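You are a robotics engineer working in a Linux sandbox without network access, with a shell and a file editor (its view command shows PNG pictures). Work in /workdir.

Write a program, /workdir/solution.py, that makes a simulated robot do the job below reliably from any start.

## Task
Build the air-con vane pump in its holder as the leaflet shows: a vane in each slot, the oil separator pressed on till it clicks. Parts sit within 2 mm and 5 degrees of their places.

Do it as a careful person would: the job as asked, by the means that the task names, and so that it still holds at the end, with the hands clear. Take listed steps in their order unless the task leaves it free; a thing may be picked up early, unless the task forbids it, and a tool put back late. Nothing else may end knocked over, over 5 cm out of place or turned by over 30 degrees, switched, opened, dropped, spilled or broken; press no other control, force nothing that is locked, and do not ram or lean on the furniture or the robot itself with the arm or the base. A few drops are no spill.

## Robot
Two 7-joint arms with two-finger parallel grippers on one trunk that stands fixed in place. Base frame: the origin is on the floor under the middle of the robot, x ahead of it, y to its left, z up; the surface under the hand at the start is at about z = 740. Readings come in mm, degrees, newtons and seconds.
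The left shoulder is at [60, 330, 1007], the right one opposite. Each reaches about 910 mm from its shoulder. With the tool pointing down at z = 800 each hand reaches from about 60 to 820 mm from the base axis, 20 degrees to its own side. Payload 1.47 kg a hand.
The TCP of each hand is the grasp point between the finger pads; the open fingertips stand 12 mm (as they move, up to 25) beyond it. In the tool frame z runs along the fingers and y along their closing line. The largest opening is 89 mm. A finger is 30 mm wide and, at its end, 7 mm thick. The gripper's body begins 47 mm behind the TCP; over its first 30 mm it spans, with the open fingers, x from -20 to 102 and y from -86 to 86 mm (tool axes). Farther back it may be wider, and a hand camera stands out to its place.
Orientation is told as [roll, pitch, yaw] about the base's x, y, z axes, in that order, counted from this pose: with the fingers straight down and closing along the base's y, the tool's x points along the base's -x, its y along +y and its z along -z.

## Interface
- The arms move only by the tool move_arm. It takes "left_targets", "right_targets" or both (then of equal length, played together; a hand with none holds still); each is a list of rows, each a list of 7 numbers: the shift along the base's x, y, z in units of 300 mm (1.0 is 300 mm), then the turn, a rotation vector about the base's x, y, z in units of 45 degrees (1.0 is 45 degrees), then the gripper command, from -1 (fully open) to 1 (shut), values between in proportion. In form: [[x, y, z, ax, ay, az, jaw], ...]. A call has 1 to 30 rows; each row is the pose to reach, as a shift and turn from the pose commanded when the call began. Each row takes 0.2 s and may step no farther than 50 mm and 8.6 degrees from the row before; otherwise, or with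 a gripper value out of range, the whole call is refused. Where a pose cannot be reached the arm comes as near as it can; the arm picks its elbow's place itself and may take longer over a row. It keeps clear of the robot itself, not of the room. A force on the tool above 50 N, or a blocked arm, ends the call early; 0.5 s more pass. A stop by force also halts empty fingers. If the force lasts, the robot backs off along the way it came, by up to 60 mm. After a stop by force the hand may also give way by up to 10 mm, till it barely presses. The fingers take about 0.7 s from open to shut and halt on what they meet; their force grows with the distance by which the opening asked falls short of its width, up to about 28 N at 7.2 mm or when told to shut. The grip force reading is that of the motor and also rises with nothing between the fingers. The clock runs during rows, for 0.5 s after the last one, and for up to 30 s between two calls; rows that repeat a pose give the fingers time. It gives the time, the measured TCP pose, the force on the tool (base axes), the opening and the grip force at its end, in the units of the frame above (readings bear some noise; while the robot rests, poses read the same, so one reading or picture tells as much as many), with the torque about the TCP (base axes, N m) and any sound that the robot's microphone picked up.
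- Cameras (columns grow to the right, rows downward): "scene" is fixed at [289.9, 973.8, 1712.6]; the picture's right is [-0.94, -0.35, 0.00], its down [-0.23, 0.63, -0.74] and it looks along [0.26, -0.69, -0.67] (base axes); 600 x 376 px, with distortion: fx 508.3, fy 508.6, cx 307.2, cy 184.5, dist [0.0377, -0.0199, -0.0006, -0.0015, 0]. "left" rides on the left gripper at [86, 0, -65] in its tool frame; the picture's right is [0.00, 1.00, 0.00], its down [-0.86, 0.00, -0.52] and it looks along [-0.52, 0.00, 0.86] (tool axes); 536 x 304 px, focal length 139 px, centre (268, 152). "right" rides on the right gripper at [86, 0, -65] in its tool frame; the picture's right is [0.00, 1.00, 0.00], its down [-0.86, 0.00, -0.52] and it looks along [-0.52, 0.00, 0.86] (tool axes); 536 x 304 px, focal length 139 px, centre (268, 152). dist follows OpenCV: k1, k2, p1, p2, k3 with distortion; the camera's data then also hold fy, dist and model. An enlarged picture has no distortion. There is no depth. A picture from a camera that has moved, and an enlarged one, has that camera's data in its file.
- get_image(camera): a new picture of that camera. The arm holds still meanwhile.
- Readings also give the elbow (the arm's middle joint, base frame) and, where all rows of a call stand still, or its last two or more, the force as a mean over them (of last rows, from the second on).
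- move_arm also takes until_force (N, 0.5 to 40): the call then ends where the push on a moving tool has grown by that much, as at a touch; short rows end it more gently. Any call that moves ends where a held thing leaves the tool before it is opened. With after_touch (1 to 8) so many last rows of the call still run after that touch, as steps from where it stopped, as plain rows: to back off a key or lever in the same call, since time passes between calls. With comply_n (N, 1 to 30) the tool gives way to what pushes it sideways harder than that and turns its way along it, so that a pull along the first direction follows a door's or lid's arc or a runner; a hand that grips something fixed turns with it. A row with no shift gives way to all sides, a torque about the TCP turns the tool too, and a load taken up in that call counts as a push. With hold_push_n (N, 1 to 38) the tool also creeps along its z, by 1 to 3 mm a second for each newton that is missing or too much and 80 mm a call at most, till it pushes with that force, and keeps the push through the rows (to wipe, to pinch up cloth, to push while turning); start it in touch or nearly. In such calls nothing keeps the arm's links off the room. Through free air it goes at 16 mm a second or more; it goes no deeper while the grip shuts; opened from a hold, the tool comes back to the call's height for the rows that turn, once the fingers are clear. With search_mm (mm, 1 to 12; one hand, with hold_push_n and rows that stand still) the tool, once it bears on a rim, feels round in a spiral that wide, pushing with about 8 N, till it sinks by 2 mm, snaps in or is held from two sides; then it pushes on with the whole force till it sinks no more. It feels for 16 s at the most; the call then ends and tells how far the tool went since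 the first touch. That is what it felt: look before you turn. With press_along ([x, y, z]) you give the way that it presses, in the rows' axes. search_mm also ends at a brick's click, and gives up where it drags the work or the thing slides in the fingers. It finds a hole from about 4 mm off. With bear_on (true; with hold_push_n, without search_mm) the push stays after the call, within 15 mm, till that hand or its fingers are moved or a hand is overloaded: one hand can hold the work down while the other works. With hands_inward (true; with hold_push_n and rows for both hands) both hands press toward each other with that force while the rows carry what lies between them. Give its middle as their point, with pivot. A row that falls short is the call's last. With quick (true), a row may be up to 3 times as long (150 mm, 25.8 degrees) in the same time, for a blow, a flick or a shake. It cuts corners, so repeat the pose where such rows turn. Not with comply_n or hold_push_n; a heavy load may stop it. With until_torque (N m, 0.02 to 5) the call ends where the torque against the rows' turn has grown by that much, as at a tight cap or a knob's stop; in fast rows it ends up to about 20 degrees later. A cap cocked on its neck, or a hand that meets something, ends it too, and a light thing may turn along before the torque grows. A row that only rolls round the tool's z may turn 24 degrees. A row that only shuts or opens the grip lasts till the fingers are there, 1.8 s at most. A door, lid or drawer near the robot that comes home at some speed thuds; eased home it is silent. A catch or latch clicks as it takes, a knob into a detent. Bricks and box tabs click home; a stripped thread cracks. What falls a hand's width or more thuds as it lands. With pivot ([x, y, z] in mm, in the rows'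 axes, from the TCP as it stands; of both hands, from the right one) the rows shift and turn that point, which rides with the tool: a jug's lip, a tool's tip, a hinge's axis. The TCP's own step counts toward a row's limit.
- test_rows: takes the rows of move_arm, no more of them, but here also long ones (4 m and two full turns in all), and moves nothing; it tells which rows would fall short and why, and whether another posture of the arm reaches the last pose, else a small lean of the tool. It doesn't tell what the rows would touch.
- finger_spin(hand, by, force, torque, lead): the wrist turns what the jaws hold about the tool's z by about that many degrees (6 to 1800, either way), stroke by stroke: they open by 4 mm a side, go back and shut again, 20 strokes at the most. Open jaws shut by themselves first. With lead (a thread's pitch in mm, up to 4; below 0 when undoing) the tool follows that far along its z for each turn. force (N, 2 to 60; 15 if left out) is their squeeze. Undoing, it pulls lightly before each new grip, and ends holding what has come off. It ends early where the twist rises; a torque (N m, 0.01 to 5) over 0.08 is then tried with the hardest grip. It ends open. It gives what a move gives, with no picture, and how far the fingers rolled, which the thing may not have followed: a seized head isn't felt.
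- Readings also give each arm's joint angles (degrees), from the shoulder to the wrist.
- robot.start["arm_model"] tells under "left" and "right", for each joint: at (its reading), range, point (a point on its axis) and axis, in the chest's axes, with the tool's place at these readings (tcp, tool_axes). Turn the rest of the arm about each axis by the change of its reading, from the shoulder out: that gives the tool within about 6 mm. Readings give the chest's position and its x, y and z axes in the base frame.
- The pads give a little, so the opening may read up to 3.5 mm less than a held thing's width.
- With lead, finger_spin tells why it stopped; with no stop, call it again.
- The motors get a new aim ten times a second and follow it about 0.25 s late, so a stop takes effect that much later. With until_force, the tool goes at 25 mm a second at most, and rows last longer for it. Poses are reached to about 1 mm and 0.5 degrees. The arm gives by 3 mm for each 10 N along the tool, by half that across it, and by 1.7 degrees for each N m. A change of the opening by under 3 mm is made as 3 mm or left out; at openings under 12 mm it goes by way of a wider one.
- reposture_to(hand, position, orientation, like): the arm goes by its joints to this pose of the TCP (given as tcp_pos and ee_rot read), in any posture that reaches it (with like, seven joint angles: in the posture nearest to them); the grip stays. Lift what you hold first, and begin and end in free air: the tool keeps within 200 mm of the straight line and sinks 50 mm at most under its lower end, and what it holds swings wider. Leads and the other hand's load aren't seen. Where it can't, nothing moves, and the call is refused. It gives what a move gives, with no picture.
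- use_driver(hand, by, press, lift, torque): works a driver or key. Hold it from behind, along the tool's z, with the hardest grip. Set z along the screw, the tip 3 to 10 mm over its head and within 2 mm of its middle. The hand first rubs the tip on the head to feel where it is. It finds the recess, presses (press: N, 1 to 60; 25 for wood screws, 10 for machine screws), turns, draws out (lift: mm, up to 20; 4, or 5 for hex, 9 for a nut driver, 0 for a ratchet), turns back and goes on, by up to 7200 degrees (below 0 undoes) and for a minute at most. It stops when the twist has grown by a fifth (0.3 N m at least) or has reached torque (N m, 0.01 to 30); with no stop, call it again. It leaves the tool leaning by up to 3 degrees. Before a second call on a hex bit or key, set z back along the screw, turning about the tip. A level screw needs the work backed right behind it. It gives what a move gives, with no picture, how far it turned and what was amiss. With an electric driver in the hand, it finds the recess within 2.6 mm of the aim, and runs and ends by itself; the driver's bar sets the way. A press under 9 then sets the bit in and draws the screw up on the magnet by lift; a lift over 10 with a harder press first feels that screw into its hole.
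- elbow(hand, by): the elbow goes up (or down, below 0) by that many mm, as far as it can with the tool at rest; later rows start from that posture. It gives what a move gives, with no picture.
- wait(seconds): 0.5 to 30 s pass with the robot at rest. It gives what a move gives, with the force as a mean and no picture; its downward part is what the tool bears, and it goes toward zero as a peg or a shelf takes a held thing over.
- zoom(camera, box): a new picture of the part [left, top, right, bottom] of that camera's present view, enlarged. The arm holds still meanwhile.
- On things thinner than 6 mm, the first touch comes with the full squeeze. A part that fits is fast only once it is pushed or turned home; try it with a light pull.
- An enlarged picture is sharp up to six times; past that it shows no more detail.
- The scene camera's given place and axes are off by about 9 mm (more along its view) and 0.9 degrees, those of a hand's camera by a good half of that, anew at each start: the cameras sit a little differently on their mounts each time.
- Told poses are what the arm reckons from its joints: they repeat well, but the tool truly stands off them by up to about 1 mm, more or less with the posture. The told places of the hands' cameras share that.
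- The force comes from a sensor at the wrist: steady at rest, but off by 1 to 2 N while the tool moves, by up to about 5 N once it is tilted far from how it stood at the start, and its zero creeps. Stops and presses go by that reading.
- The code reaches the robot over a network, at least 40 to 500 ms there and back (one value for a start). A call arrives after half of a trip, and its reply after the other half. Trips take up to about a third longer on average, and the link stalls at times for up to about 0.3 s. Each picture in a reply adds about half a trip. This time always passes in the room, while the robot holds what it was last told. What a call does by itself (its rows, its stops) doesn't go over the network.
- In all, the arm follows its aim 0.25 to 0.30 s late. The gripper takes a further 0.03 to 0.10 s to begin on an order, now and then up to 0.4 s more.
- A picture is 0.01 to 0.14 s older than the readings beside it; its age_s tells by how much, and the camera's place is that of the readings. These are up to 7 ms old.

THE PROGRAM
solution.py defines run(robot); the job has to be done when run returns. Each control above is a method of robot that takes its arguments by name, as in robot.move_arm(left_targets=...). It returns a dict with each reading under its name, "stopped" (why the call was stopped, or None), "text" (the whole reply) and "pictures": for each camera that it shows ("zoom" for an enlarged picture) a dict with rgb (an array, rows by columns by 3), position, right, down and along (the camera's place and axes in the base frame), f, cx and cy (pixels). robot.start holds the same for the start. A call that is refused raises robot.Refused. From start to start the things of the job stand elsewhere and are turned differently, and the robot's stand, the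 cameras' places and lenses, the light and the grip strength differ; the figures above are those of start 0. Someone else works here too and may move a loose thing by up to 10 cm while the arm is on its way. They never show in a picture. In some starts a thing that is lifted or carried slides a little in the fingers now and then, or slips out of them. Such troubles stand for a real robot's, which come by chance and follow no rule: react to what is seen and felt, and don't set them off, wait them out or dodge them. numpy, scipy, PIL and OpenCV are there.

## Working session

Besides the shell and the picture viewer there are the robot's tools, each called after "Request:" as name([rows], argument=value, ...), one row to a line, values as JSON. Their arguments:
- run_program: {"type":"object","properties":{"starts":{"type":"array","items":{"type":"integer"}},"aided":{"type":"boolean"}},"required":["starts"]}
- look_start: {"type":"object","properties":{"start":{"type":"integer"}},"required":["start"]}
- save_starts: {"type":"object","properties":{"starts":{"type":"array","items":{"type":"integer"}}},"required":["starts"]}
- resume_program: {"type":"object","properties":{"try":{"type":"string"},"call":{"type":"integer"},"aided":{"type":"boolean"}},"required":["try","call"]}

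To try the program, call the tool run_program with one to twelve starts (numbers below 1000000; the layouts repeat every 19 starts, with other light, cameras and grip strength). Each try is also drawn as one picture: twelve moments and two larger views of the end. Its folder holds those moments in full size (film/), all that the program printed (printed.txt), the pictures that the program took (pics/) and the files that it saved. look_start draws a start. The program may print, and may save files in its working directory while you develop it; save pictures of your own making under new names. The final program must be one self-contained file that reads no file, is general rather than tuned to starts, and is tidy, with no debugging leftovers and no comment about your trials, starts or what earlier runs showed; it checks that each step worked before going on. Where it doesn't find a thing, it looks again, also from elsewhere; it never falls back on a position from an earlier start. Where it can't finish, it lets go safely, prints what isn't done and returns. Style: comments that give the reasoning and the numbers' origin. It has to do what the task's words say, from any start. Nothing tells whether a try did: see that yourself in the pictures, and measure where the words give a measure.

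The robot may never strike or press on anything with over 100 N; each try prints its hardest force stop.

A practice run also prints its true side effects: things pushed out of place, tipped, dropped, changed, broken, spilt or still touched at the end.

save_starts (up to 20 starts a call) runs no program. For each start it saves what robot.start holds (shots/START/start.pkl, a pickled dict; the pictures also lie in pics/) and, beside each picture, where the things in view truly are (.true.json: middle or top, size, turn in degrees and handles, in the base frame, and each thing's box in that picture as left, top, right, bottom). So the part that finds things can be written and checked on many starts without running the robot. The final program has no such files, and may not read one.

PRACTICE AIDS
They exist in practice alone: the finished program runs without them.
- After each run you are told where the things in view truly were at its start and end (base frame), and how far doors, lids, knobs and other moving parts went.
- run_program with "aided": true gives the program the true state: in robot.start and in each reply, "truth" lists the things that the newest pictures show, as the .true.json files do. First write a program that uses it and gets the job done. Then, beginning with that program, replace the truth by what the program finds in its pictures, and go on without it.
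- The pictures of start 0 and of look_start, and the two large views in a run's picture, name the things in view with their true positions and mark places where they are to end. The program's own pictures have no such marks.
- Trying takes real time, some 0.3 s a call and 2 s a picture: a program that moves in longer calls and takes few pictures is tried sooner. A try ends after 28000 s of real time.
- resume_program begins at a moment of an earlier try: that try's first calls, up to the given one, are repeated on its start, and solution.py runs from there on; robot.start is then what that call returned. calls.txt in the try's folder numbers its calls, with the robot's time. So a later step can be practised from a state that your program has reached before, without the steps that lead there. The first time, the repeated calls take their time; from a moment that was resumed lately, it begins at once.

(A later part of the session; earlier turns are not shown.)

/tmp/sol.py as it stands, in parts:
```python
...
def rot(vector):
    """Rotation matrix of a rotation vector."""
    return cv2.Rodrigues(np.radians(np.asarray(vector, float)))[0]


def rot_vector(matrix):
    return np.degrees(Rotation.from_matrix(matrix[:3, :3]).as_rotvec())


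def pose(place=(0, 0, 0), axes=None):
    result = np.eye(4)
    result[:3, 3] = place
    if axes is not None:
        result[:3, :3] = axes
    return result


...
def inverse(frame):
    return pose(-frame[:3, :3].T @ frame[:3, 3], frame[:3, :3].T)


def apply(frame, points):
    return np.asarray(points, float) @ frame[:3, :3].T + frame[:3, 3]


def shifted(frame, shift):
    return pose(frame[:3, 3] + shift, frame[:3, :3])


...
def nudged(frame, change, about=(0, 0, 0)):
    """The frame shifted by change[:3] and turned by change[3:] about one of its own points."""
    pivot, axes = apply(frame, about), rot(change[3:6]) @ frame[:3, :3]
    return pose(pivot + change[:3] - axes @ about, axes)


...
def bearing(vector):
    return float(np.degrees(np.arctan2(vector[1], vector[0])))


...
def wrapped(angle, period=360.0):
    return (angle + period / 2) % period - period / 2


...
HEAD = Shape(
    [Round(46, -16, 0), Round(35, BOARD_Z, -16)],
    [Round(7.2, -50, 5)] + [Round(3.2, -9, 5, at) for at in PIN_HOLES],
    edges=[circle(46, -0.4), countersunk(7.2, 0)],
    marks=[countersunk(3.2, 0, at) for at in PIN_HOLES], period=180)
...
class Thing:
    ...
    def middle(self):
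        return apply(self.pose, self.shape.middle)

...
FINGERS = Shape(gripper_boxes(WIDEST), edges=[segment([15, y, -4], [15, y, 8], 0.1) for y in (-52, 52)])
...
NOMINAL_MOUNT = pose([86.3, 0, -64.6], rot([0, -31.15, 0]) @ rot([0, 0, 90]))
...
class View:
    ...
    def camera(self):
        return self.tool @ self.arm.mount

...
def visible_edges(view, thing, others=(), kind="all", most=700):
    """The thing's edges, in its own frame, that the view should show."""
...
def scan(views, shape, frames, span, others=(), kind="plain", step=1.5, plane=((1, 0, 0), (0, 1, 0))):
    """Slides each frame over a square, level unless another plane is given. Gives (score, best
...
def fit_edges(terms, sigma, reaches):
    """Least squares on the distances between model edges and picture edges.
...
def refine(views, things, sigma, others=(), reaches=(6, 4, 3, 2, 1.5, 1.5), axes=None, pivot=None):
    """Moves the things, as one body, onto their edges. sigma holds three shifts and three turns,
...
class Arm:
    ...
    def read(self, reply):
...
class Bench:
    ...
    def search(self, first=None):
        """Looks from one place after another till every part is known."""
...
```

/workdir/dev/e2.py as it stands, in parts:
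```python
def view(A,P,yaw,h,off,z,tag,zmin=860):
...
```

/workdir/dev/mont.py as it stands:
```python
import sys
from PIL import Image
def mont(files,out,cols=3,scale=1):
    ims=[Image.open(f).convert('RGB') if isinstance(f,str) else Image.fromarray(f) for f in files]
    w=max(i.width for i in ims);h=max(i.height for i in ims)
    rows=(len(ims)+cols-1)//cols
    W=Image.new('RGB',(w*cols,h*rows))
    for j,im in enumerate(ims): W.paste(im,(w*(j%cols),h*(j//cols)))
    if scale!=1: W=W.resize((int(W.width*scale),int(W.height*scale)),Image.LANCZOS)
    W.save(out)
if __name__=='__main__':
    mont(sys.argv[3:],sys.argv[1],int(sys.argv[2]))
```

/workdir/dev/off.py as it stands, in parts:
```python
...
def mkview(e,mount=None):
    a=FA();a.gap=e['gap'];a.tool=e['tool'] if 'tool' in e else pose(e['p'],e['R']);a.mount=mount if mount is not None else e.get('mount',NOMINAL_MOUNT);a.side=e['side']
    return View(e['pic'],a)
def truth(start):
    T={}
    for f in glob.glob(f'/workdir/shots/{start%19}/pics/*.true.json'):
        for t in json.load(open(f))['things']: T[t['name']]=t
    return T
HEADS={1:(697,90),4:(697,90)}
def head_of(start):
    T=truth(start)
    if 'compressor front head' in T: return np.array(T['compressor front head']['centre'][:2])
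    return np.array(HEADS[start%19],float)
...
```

View /workdir/dev/a.png

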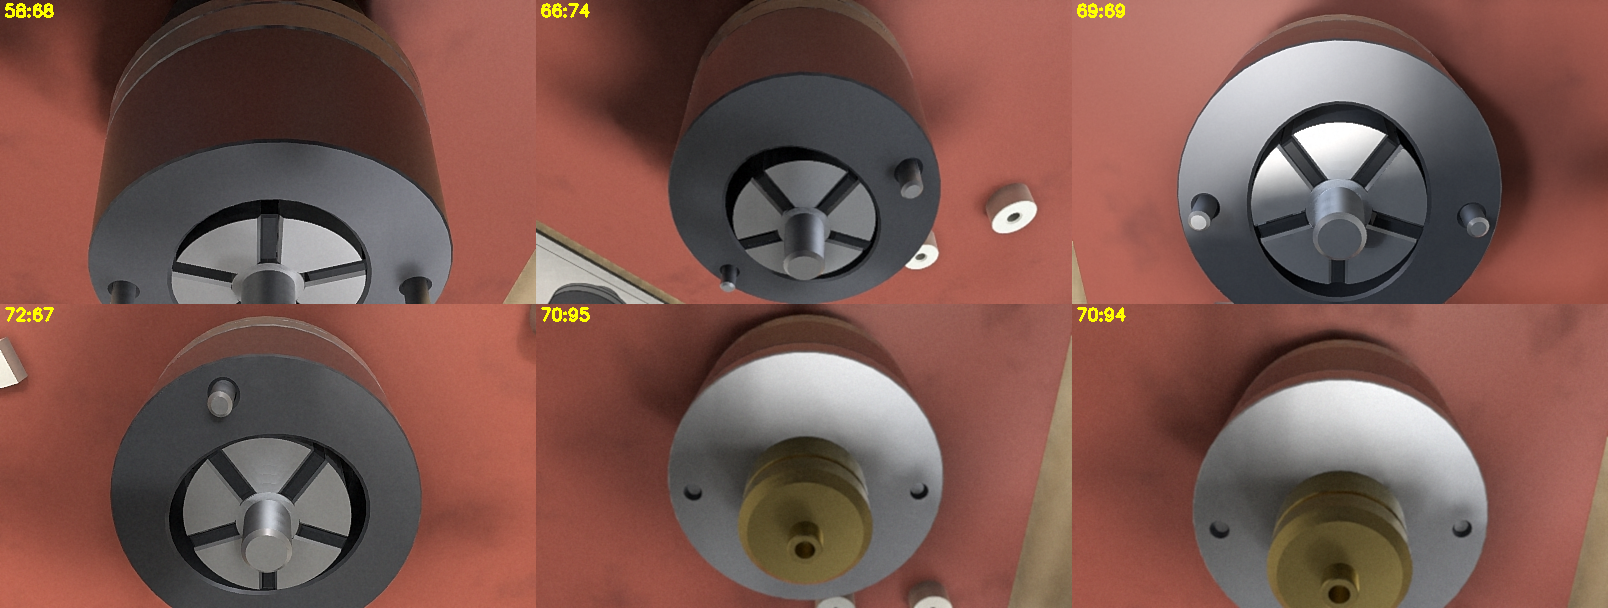

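```bash
cd /workdir && grep -v "calib\|press " runs/017_start66/log.txt | awk '/measure rotor/{f=1}f' | head -24 | cut -c1-200; echo; grep -v "calib\|press " runs/017_start66/log.txt | awk '/plan vane 4/{f=1}f' | head -24 | cut -c1-330; grep -E "^(41[0-7]|52[3-9]) " runs/017_start66/joints.txt | cut -c1-200;  echo; grep -v "calib\|press " runs/017_start70/log.txt | awk '/plan vane 3/{f=1}f' | head -48 | cut -c1-170
```

```text
[341s c226 v40] measure rotor [824.62 345.65 751.16] [ 0.    0.   53.67] 0.68
[341s c226 v40] plan rotor left [  0.19  -0.19 107.09] 24.00 0 14
[346s c229 v41] measure rotor [823.39 346.55 751.08] [-0.   -0.   53.95] 0.58
[357s c237 v41] gripped rotor 0.00 14 [-0.5 -0.1  0.1]
[358s c238 v41] TROUBLE the fingers didn't shut on the rotor
[366s c245 v43] patch [724.32 323.84 780.  ] 1373 (0.74 [724.39 320.89 777.22] 90.00 ['rotor'])
[372s c248 v44] measure rotor [703.63 277.83 777.23] [ -82.51  -73.66 -103.77] 0.69
[372s c248 v44] plan rotor left [11.93  4.7  57.  ] 90.00 0 50
[377s c251 v45] measure rotor [702.52 278.28 777.31] [ -82.35  -74.1  -104.11] 0.71
[385s c256 v45] gripped rotor 49.60 50 [ 0.9  0.2 -0.1]
[387s c257 v45] lifted 49.60 [ 0.1  0.  -5.7] [0.01 0.01 0.  ]
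[387s c257 v45] passing [ -2.17   3.75 107.29] 32.00 51.41 46.95
[429s c264 v47] offered [ 1.13  0.07  1.21  0.63 -0.35 -0.41] 0.65
[443s c272 v47] gripped rotor 14.10 14 [-0.3 -0.2  0. ]
[454s c278 v48] in hand [ 0.07 -0.14  0.03  0.07  0.01  0.51] 0.57 13.60 [ 0.3 -0.7 -6.1]
[454s c278 v48] free [ 0.58 -0.09  1.41 -0.08  0.95  0.63] 0.67
[459s c281 v49] pump [ 0.99 -0.09 -0.05  0.    0.    0.3 ] 0.77
[463s c283 v49] down [-0.21  0.31  0.83  0.27 -0.03 -0.15] [ 1.6  0.3 -0.6] [0.15 0.02 0.02] short 0.83
[469s c288 v50] pump [-0.06 -0.19  0.11  0.    0.    0.07] 0.76
[469s c288 v50] inspect rotor [-0.01 -0.01  0.4  -0.18 -0.04  0.78] 0.65
[469s c288 v50] plan vane 1 left [ 7.5   0.   48.75] 0.00 16 4
[483s c293 v51] measure vane 1 [646.74  39.65 752.22] [ 0.05 -0.45 88.99] 0.91
[493s c301 v51] gripped vane 1 4.00 4 [-0.9 -0.1  0.1]
[494s c302 v51] lifted 4.00 [ 0.1 -0.1 -0.4] [0.01 0.02 0.  ]

[605s c376 v62] plan vane 4 right [-8.52  0.   50.28] 56.00 24 4
[617s c381 v63] measure vane 4 [646.04 -75.1  752.26] [ 1.05  0.43 89.87] 0.79
[627s c389 v63] gripped vane 4 4.00 4 [ 0.3 -1.6 -1.1]
[628s c390 v63] lifted 4.00 [ 0.5 -1.6 -1.3] [0.3  0.04 0.07]
[638s c394 v64] in hand [-0.27 -0.12 -0.06 -0.12 -0.1   0.  ] 0.44 4.00 [-0.1 -1.4 -0.7]
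[638s c394 v64] ends [0.  0.8]
[644s c398 v65] side [-1.87 -0.25 -0.08  0.    0.   -0.22]
[644s c398 v65] slid [ 1.25  0.35 -0.91  0.68 -1.59 -0.02] 0.66
[648s c401 v66] pump [-0.28  0.43 -0.07  0.    0.   -0.13] 0.68
[648s c401 v66] rotor [ 0.03 -0.01  0.    0.   -0.   -0.03] 0.36
[653s c405 v66] down [ 0.52 -0.3  23.66  0.22 -0.11 -0.08] [ 0.  -1.4 -1.1] [ 0.08 -0.11  0.17] short -0.34
[654s c406 v66] inward -0.11
[655s c407 v66] inward -2.14
[660s c412 v67] pump [ 0.43 -0.02  0.06  0.    0.    1.04] 0.59
[660s c412 v67] rotor [ 0.05 -0.02  0.    0.    0.    0.6 ] 0.56
[660s c412 v67] plan vane 5 right [-2.62  0.   52.94] 32.00 24 4
[670s c414 v67]    # move_arm the right forearm leant on something, up to 32 N stopped in row 23 (right hand): the arm was blocked (forearm on something outside); the commanded pose is now the measured one
[670s c414 v67] TROUBLE the right arm didn't get there: stopped in row 23 (right hand): the arm was blocked (forearm on something outside); the commanded pose is now the measured one
[672s c415 v67] plan vane 5 right [-2.62  0.   52.94] 32.00 24 4
[682s c419 v68] measure vane 5 [ 647.14 -112.62  752.23] [-0.26 -1.29 89.98] 0.81
[692s c427 v68] gripped vane 5 4.00 4 [ 0.5 -0.6 -0.9]
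[693s c428 v68] lifted 4.00 [ 0.5 -0.8 -1.1] [0.2  0.05 0.03]
[698s c431 v69] in hand [-0.59  0.47 -0.03 -0.26  0.02  0.  ] 0.68 4.00 [ 0.2 -0.7 -1.2]
[698s c431 v69] ends [1.   0.98]
410 move_arm [400, 560, 1000] [-20, -13, -13, 125, -3, 68, -12] [41, 336, 1304] [702, 139, 927] [70, 75, -62, 48, 4, 52, 75] [202, -73, 1058]
411 wait [400, 560, 1000] [-20, -13, -13, 125, -3, 68, -12] [41, 336, 1304] [702, 139, 927] [70, 75, -62, 48, 4, 52, 75] [202, -73, 1058]
413 reposture_to [400, 560, 1000] [-20, -13, -13, 125, -3, 68, -12] [41, 336, 1304] [702, 139, 926] [54, 64, -15, 45, -49, 60, 92] [239, -107, 1090]
414 move_arm [400, 560, 1000] [-20, -13, -13, 125, -3, 68, -12] [41, 336, 1304] [653, -82, 899] [-18, 35, 43, 97, -1, 41, -61] [262, -360, 1224]
415 move_arm [400, 560, 1000] [-20, -13, -13, 125, -3, 68, -12] [41, 336, 1304] [649, -94, 926] [-21, 32, 45, 98, 1, 44, -62] [248, -364, 1236]
416 reposture_to [400, 560, 1000] [-20, -13, -13, 125, -3, 68, -12] [41, 336, 1304] [649, -95, 926] [-5, 27, 24, 97, 17, 46, -72] [236, -323, 1247]
417 move_arm [400, 560, 1000] [-20, -13, -13, 125, -3, 68, -12] [41, 336, 1304] [647, -114, 860] [10, 33, 1, 94, 39, 53, 77] [260, -293, 1224]
523 move_arm [400, 561, 1001] [-8, -14, -24, 124, -6, 68, -9] [35, 347, 1303] [647, -94, 886] [20, 58, 29, 47, -48, 100, -49] [309, -213, 1121]
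524 reposture_to [400, 561, 1001] [-8, -14, -24, 124, -6, 68, -9] [35, 348, 1303] [647, -94, 886] [26, 56, 13, 48, -36, 96, -52] [299, -199, 1127]
525 move_arm [400, 561, 1001] [-8, -14, -24, 124, -6, 68, -9] [35, 347, 1303] [626, -191, 908] [-4, 26, 22, 94, -11, 62, -54] [232, -323, 1249]
526 wait [400, 561, 1001] [-8, -14, -24, 124, -6, 68, -9] [35, 348, 1303] [626, -191, 908] [-4, 26, 22, 94, -11, 62, -54] [233, -323, 1249]
528 move_arm [400, 561, 1001] [-8, -14, -24, 124, -6, 68, -9] [35, 347, 1303] [647, -110, 890] [-14, 34, 32, 94, 19, 50, -90] [263, -353, 1224]
529 move_arm [400, 561, 1001] [-8, -14, -24, 124, -6, 68, -9] [35, 348, 1303] [646, -126, 916] [-16, 32, 32, 94, 20, 54, -91] [253, -357, 1232]

[508s c357 v61] plan vane 3 right [ 7.5  -0.   48.75] 0.00 16 4
[517s c360 v62] measure vane 3 [547.62 -85.82 752.01] [ 0.4   1.03 90.07] 0.89
[523s c365 v62] gripped vane 3 4.00 4 [-0.4  0.1  0.1]
[524s c366 v62] lifted 4.00 [-0.4  0.  -0.4] [-0.01 -0.05  0.01]
[529s c369 v63] in hand [-0.07  0.22  0.01  0.13 -0.02 -0.  ] 0.43 4.00 [-0.3 -0.1 -0.1]
[529s c369 v63] ends [0.7  0.68]
[532s c372 v64] pump [ 0.47  1.33 -0.06  0.    0.    0.79] 0.53
[532s c372 v64] rotor [-0.04  0.03  0.   -0.   -0.    0.66] 0.46
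[536s c376 v64] down [ 0.18 -0.27 33.79  0.25  0.33 -0.17] [0.1 0.2 0.3] [ 0.   -0.04  0.02] short 15.79
[540s c380 v65] in hand [-0.07  0.01 -0.    0.    0.02  0.  ] 0.41 4.00 [-0.4  0.  -0.3]
[540s c380 v65] ends [0.7  0.78]
[548s c384 v66] side [-0.55 -0.9   0.13  0.    0.    0.11]
[548s c384 v66] slid [-4.67 -0.35 -2.32 -0.05  1.16 -0.  ] 0.53
[552s c387 v67] pump [0.14 0.01 0.05 0.   0.   0.25] 0.56
[552s c387 v67] rotor [ 0.02  0.05  0.   -0.   -0.    0.13] 0.51
[555s c390 v67] down [ 0.39  0.45 37.81 -0.22 -0.26  0.07] [-0.1 -0.3 -0.2] [ 0.   -0.04  0.01] short 17.81
[559s c395 v67] down [ 0.13  0.56 37.71  0.29 -0.09  0.07] [-0.3  0.   0.2] [-0.01 -0.06  0.02] short 17.71
[564s c400 v67] down [ 0.65  0.64 37.51  0.35 -0.16  0.07] [-0.3 -0.2  0.2] [ 0.02 -0.06  0.01] short 17.51
[568s c405 v67] down [ 0.23  0.7  37.71 -0.25  0.24  0.06] [-0.3 -0.4  0.3] [ 0.03 -0.04  0.01] short 17.71
[573s c410 v67] down [ 0.85 -1.1  36.21 -0.16 -0.34  0.07] [ 1.1 -0.5  0.3] [-0.02 -0.07  0.02] short 16.21
[577s c415 v67] down [ 0.82 -0.27 36.71 -0.28 -0.34 -0.33] [-0.2 -0.2  0.1] [-0.02 -0.09  0.01] short 16.71
[582s c420 v67] down [ 0.64 -0.21 36.81  0.13 -0.22  0.07] [-0.2 -0.6 -0.2] [ 0.   -0.06  0.02] short 16.81
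[583s c421 v67] TROUBLE the vane 3 doesn't go in
[602s c430 v68] measure vane 3 [409.63  44.07 739.81] [ -0.     0.   129.08] 0.92
[602s c430 v68] plan vane 3 left [ 7.5   0.   48.75] 0.00 18 4
[607s c433 v69] measure vane 3 [409.    43.64 739.8 ] [ -0.     0.   128.33] 0.88
[616s c441 v69] gripped vane 3 4.00 4 [0.  0.3 0.1]
[618s c442 v69] lifted 4.00 [0.  0.1 0. ] [-0.01 -0.01  0.  ]
[622s c445 v70] in hand [-0.38  0.44 -0.01 -0.11  0.01 -0.  ] 0.60 4.00 [ 0.  -0.1 -0.1]
[622s c445 v70] ends [0.21 0.93]
[630s c450 v71] side [ 0.23  1.87  0.04  0.    0.   -0.09]
[630s c450 v71] slid [-2.04  0.51 -0.71 -0.83 -4.76  0.02] 0.60
[634s c453 v72] pump [-1.9  -0.85  0.07  0.    0.   -0.9 ] 0.57
[634s c453 v72] rotor [ 0.02 -0.04  0.   -0.    0.   -1.01] 0.51
[638s c457 v72] down [-0.16 -0.04 18.1   0.16 -0.39 -0.18] [ 0.2 -0.1  0.3] [ 0.02  0.03 -0.01] short 0.10
[639s c458 v72] inward -1.77
[644s c463 v73] pump [-0.2  -0.18 -0.03  0.    0.    0.09] 0.55
[644s c463 v73] rotor [-0.05 -0.04  0.   -0.   -0.   -0.09] 0.46
[644s c463 v73] vane 65.75 26.67 172
[644s c463 v73] plan vane 4 right [ 6.    0.   48.75] 0.00 24 4
[659s c468 v74] measure vane 4 [ 546.95 -123.7   752.03] [-0.64 -0.87 90.23] 0.83
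[668s c476 v74] gripped vane 4 4.00 4 [-0.4 -0.2 -0.5]
[669s c477 v74] lifted 4.00 [-0.3 -0.3 -0.6] [ 0.05 -0.04  0.01]
[675s c480 v75] in hand [-0.53  0.54 -0.02 -0.13 -0.01 -0.  ] 0.29 4.00 [-0.3 -0.2 -0.4]
[675s c480 v75] ends [0.99 0.47]
[679s c483 v76] pump [ 1.1  -0.22  0.05  0.    0.   -0.37] 0.56
[679s c483 v76] rotor [ 0.04 -0.01  0.   -0.   -0.   -0.08] 0.53
[683s c487 v76] down [ 0.35  0.09 23.69  0.28  0.15 -0.08] [-0.6 -0.1 -0.4] [ 0.02 -0.09  0.02] short -0.31
```

```bash
cd /workdir && python3 dev/show.py 017_start66 40 41 42 43 44 45 46 47 48 c3
```

```text
(no output)
```

View /workdir/dev/a.png

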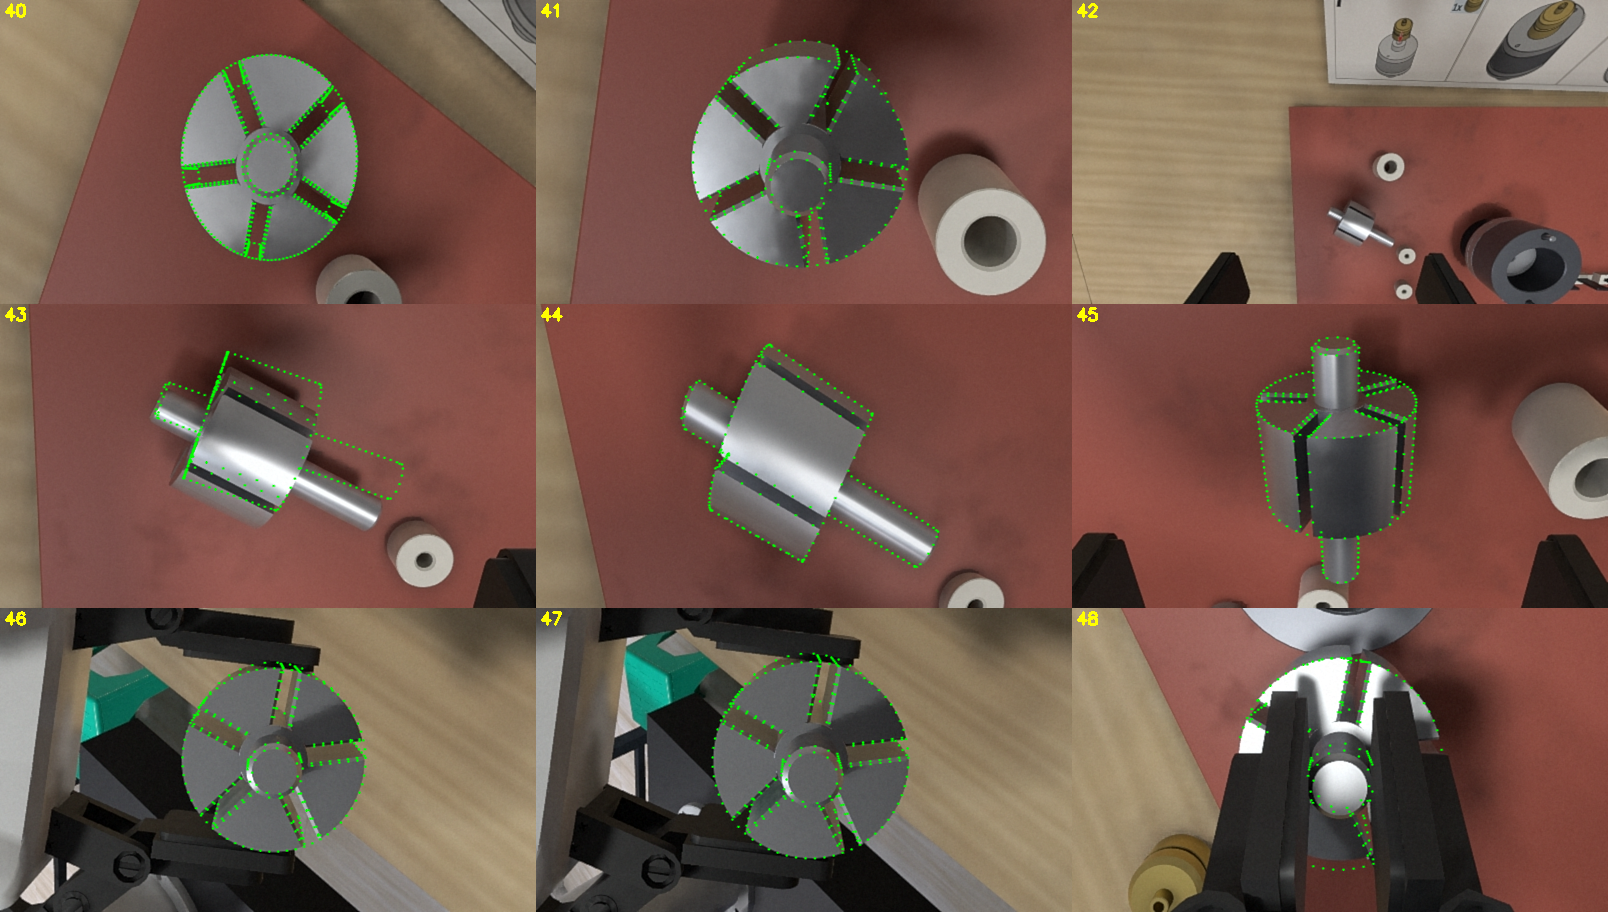

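```bash
cd /workdir && grep -E "^(23[0-8]) " runs/017_start66/joints.txt | cut -c1-60; python3 - <<'EOF'
exec(open('/workdir/dev/off.py').read())
print({s:tuple(head_of(s).astype(int)) if (s in HEADS or 'compressor front head' in truth(s)) else [k for k in truth(s)][:0] for s in range(19)})
print(pickle.load(open('/workdir/shots/0/start.pkl','rb'))['arm_model']['right'])
EOF
cat dev/fk.py; python3 dev/show.py 017_start70 62 63 64 65 66 67 70 71 72 c3
```

```text
230 move_arm [824, 346, 914] [-2, 47, 3, 66, -8, 44, 13] [30
231 move_arm [824, 347, 884] [-2, 48, 2, 68, -8, 40, 13] [31
232 move_arm [823, 346, 858] [-2, 50, 2, 70, -8, 37, 14] [31
233 move_arm [824, 346, 858] [-2, 50, 2, 70, -8, 37, 14] [31
234 move_arm [824, 348, 858] [-2, 50, 2, 69, -8, 37, 14] [31
235 move_arm [823, 346, 858] [-2, 50, 2, 69, -8, 38, 13] [31
236 move_arm [823, 346, 858] [-2, 50, 2, 70, -8, 37, 14] [31
237 wait [823, 346, 858] [-2, 50, 2, 70, -8, 37, 14] [318, 3
238 move_arm [823, 346, 858] [-2, 50, 2, 70, -8, 37, 14] [31
{0: (np.int64(647), np.int64(90)), 1: (np.int64(697), np.int64(90)), 2: (np.int64(597), np.int64(90)), 3: (np.int64(647), np.int64(40)), 4: (np.int64(697), np.int64(90)), 5: (np.int64(647), np.int64(-10)), 6: (np.int64(597), np.int64(90)), 7: (np.int64(597), np.int64(-60)), 8: (np.int64(647), np.int64(-60)), 9: (np.int64(697), np.int64(140)), 10: (np.int64(647), np.int64(40)), 11: (np.int64(647), np.int64(40)), 12: (np.int64(597), np.int64(40)), 13: (np.int64(597), np.int64(90)), 14: (np.int64(597), np.int64(-10)), 15: (np.int64(647), np.int64(-10)), 16: (np.int64(597), np.int64(90)), 17: (np.int64(597), np.int64(90)), 18: (np.int64(597), np.int64(-60))}
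{'at': [83.29, -19.91, -50.8, 120.34, -16.15, 73.21, -140.96], 'range': [[-175.0, 175.0], [-116.0, 118.0], [-175.0, 175.0], [-3.0, 181.0], [-175.0, 175.0], [-95.0, 178.0], [-175.0, 175.0]], 'point': [[60.0, -330.0, 0.0], [60.0, -330.0, 0.0], [48.3, -429.1, 275.5], [92.4, -402.9, 286.8], [377.5, -199.8, 259.1], [377.5, -199.8, 259.1], [436.7, -152.1, 162.1]], 'axis': [[0.0, 0.0, 1.0], [-0.9931, 0.1169, 0.0], [-0.0398, -0.3383, 0.9402], [-0.5425, 0.7975, 0.264], [0.7444, 0.602, -0.2891], [-0.6294, 0.7771, -0.0024], [0.0013, -0.002, -1.0]], 'slides': [False, False, False, False, False, False, False], 'tcp': [436.9, -152.4, 12.3], 'tool_axes': [[-1.0, 0.0007, -0.0013], [0.0007, 1.0, -0.002], [0.0013, -0.002, -1.0]]}
import pickle,numpy as np,cv2
np.set_printoptions(precision=1,suppress=True,linewidth=200)
def rot(v): return cv2.Rodrigues(np.radians(np.asarray(v,float)))[0]
M=pickle.load(open('/workdir/shots/0/start.pkl','rb'))['arm_model']
def fk(side,q):
    m=M[side];R=np.eye(3);t=np.zeros(3);pts=[];ax=[]
    for p,a,q0,qq in zip(m['point'],m['axis'],m['at'],q):
        p=R@np.array(p)+t;a=R@np.array(a);pts.append(p+[0,0,1007]);ax.append(a)
        r=rot(a*(qq-q0));R=r@R;t=r@(t-p)+p
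    return np.array(pts),np.array(ax),R@np.array(m['tcp'])+t+[0,0,1007]
```

View /workdir/dev/a.png

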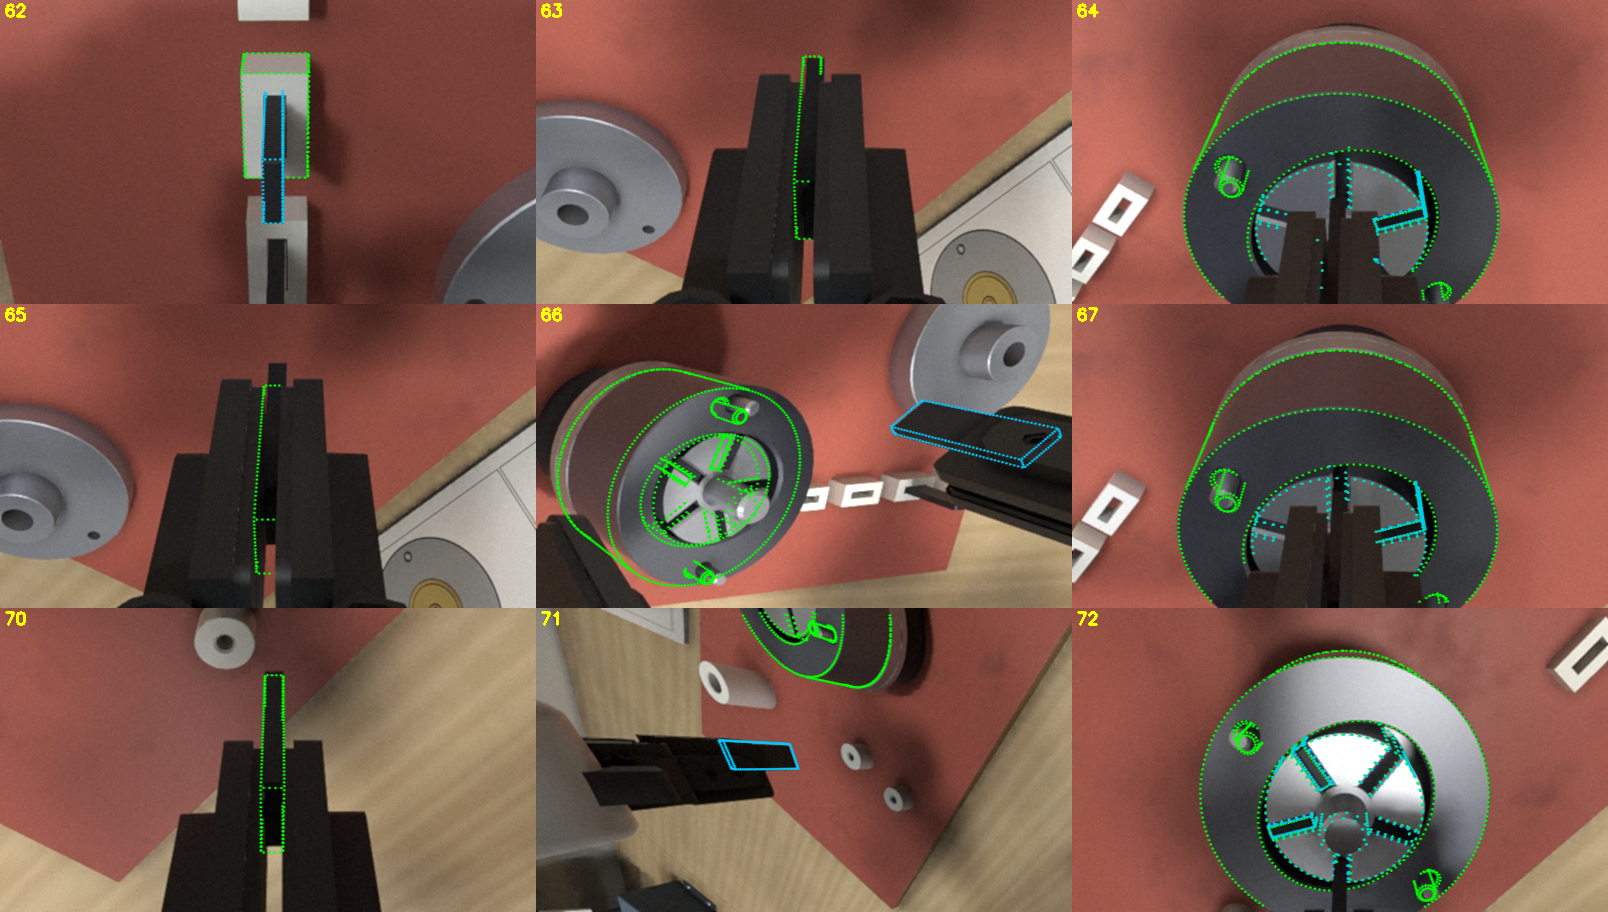

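```bash
cd /workdir && cat > dev/cal.py <<'EOF'
exec(open('/workdir/dev/off.py').read())
import re
def solve(views, fview, head0, first_mount, sig_rot, sig_view, sig_vrot):
    arm=views[0].arm
    for v in views+[fview]: v.arm.mount=first_mount
    fingers = Thing("", FINGERS, fview.tool); view=fview
    fingers.pose = scan([view], FINGERS, [view.tool], 6, step=0.5, plane=(view.tool[:3, 1], np.zeros(3)))[0][1]
    fingers.pose, share = refine([view], [fingers], [0, 1, 1, 0, 0, 0], reaches=(4, 3, 2, 2), axes=view.tool[:3, :3])
    bf = apply(inverse(view.camera()), fingers.middle())
    def mount(x):
        frame = nudged(first_mount, x[:6])
        return shifted(frame, -apply(frame, bf) * [0, share > 0.5, 0])
    H=Thing('',HEAD,head0)
    terms=[(v,visible_edges(v,H),lambda x,tool=v.tool,k=k: inverse(nudged(tool,x[12+6*k:18+6*k])@mount(x))@nudged(head0,x[6:12])) for k,v in enumerate(views)]
    x,fit=fit_edges(terms,[4,4,4,*[sig_rot]*3,3,3,0.3,0,0,2]+([sig_view]*3+[sig_vrot]*3)*len(views),(14,10,8,6,4,3,3,2,2))
    return mount(x),nudged(head0,x[6:12]),fit,x
out={}
for d in sorted(sum([glob.glob(f'/workdir/runs/{a}*') for a in sys.argv[1:]],[])):
    L=pickle.load(open(d+'/log.pkl','rb')); lines=open(d+'/log.txt').read().split('\n'); st=int(d.split('start')[1])
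    for side in ('left','right'):
        ids=[int(re.search(r' v(\d+)\]',l)[1]) for l in lines if f'calib {side}' in l]; fi=ids[-1]+1
        views=[mkview(L[i]) for i in ids]; fv=mkview(L[fi]); m0=L[fi]['mount']; head0=L[ids[-1]]['fits'][-1]['after']
        head0=pose([*head0[:2,3],798],rot([0,0,wrapped(bearing(head0[:3,0]),180)]))
        row=[]
        for cfg in ((1,0,0),(0.4,0.5,0.15),(0.3,0.5,0.1)):
            m,h,fit,x=solve(views,fv,head0,m0,*cfg)
            row.append(f"{(m[:3,3]-NOMINAL_MOUNT[:3,3]).round(1)} {rot_vector(m@inverse(NOMINAL_MOUNT))} h{(h[:2,3]-head_of(st)).round(1)} yaw {bearing(h[:3,0]):.2f} f{fit:.2f}")
            out[d,side,cfg]=m
        print(d[-11:],side,*row,sep='\n    ',flush=True)
pickle.dump(out,open('/tmp/cal.pkl','wb'))
EOF
time python3 dev/cal.py 017 015_start64
```

```text
015_start64
    left
    [-2.4 -2.4  1.8] [0.13 0.53 0.33] h[-0.3 -0.3] yaw -0.59 f0.90
    [-1.8 -2.9  1.8] [-0.01  0.36  0.08] h[-0.3 -0.3] yaw -0.32 f0.91
    [-1.5 -2.9  1.8] [-0.02  0.28  0.06] h[-0.3 -0.3] yaw -0.29 f0.91
015_start64
    right
    [ 4.2 -0.2 -3.9] [-0.26  0.05  0.17] h[-0.2  0.1] yaw 0.18 f0.87
    [ 3.7 -0.2 -3.9] [-0.24  0.19  0.14] h[-0.1  0.2] yaw 0.22 f0.88
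    [ 3.9 -0.2 -3.9] [-0.23  0.14  0.13] h[-0.2  0.1] yaw 0.23 f0.88
017_start58
    left
    [ 8.1 -4.1 -7.6] [ 0.55  0.05 -0.23] h[ 0.  -1.2] yaw -0.22 f0.86
    [ 7.8 -4.2 -7.6] [ 0.51  0.12 -0.23] h[ 0.  -1.2] yaw -0.22 f0.86
    [ 8.  -4.2 -7.6] [ 0.48  0.08 -0.23] h[-0.  -1.2] yaw -0.22 f0.86
017_start58
    right
    [-2.3 -4.6  8.7] [0.45 0.21 0.16] h[0.2 0.5] yaw 0.04 f0.89
    [-2.4 -5.   8.4] [ 0.29  0.21 -0.02] h[0.2 0.3] yaw 0.23 f0.89
    [-2.3 -5.1  8.4] [ 0.25  0.17 -0.03] h[0.2 0.2] yaw 0.23 f0.89
017_start66
    left
    [-4.6  3.7 -2.1] [0.05 0.22 0.36] h[-0.9 -1. ] yaw -0.54 f0.79
    [-4.3  3.1 -2.2] [-0.08  0.15  0.05] h[-0.9 -0.9] yaw -0.26 f0.82
    [-4.2  3.1 -2.2] [-0.08  0.11  0.05] h[-0.9 -0.9] yaw -0.26 f0.82
017_start66
    right
    [-3.6 -0.6 12.1] [-0.02 -0.45 -0.03] h[-0.4 -0.1] yaw 0.06 f0.89
    [-4.4 -0.6 12. ] [-0.01 -0.19  0.03] h[-0.4 -0. ] yaw 0.02 f0.89
    [-4.6 -0.6 12. ] [-0.01 -0.15  0.02] h[-0.4 -0. ] yaw 0.03 f0.89
017_start69
    left
    [-8.4  1.5  2.9] [0.28 0.06 0.53] h[0.6 0.4] yaw -0.61 f0.79
    [-8.2  0.6  2.9] [ 0.02 -0.02  0.02] h[0.5 0.4] yaw -0.07 f0.80
    [-8.2  0.6  2.9] [ 0.02 -0.01  0.01] h[0.6 0.4] yaw -0.07 f0.80
017_start69
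    right
    [ 4.6 -1.8  0.3] [ 0.23 -0.03  0.29] h[ 0.3 -0.8] yaw -0.26 f0.86
    [ 4.1 -2.3  0.4] [0.07 0.12 0.  ] h[ 0.3 -0.8] yaw 0.05 f0.86
    [ 4.2 -2.3  0.3] [ 0.06  0.09 -0.  ] h[ 0.3 -0.8] yaw 0.05 f0.86
017_start70
    left
    [-2.6  0.3  1.3] [-1.15 -0.26 -1.29] h[-0.2  0.8] yaw 0.84 f0.78
    [-2.8  2.9  1.3] [-0.36 -0.18  0.17] h[-0.2  0.8] yaw -0.62 f0.79
    [-3.1  2.9  1.3] [-0.36 -0.12  0.16] h[-0.2  0.8] yaw -0.62 f0.79
017_start70
    right
    [-3.5  5.5  1.7] [ 0.15  0.49 -0.28] h[-0.1  0.3] yaw 0.43 f0.78
    [-2.   5.8  1.7] [ 0.23  0.07 -0.11] h[-0.1  0.4] yaw 0.37 f0.78
    [-2.   5.7  1.7] [ 0.22  0.05 -0.11] h[-0.1  0.3] yaw 0.35 f0.78
017_start72
    left
    [ 2.5  0.1 -3.1] [ 0.26 -0.43  0.48] h[ 0.  -0.1] yaw -0.28 f0.82
    [ 1.3 -0.8 -3.1] [ 0.01 -0.08  0.03] h[ 0. -0.] yaw 0.20 f0.84
    [ 1.2 -0.8 -3.1] [ 0.01 -0.06  0.02] h[ 0. -0.] yaw 0.21 f0.84
017_start72
    right
    [2.  4.6 0.6] [-0.3  -0.13 -0.29] h[-0.4  0.4] yaw 0.37 f0.90
    [1.4 5.1 0.6] [-0.15  0.04 -0.01] h[-0.4  0.4] yaw 0.10 f0.91
    [1.5 5.1 0.6] [-0.14  0.03  0.01] h[-0.4  0.4] yaw 0.08 f0.91
real	0m9.539s
user	0m15.710s
sys	0m0.187s
```

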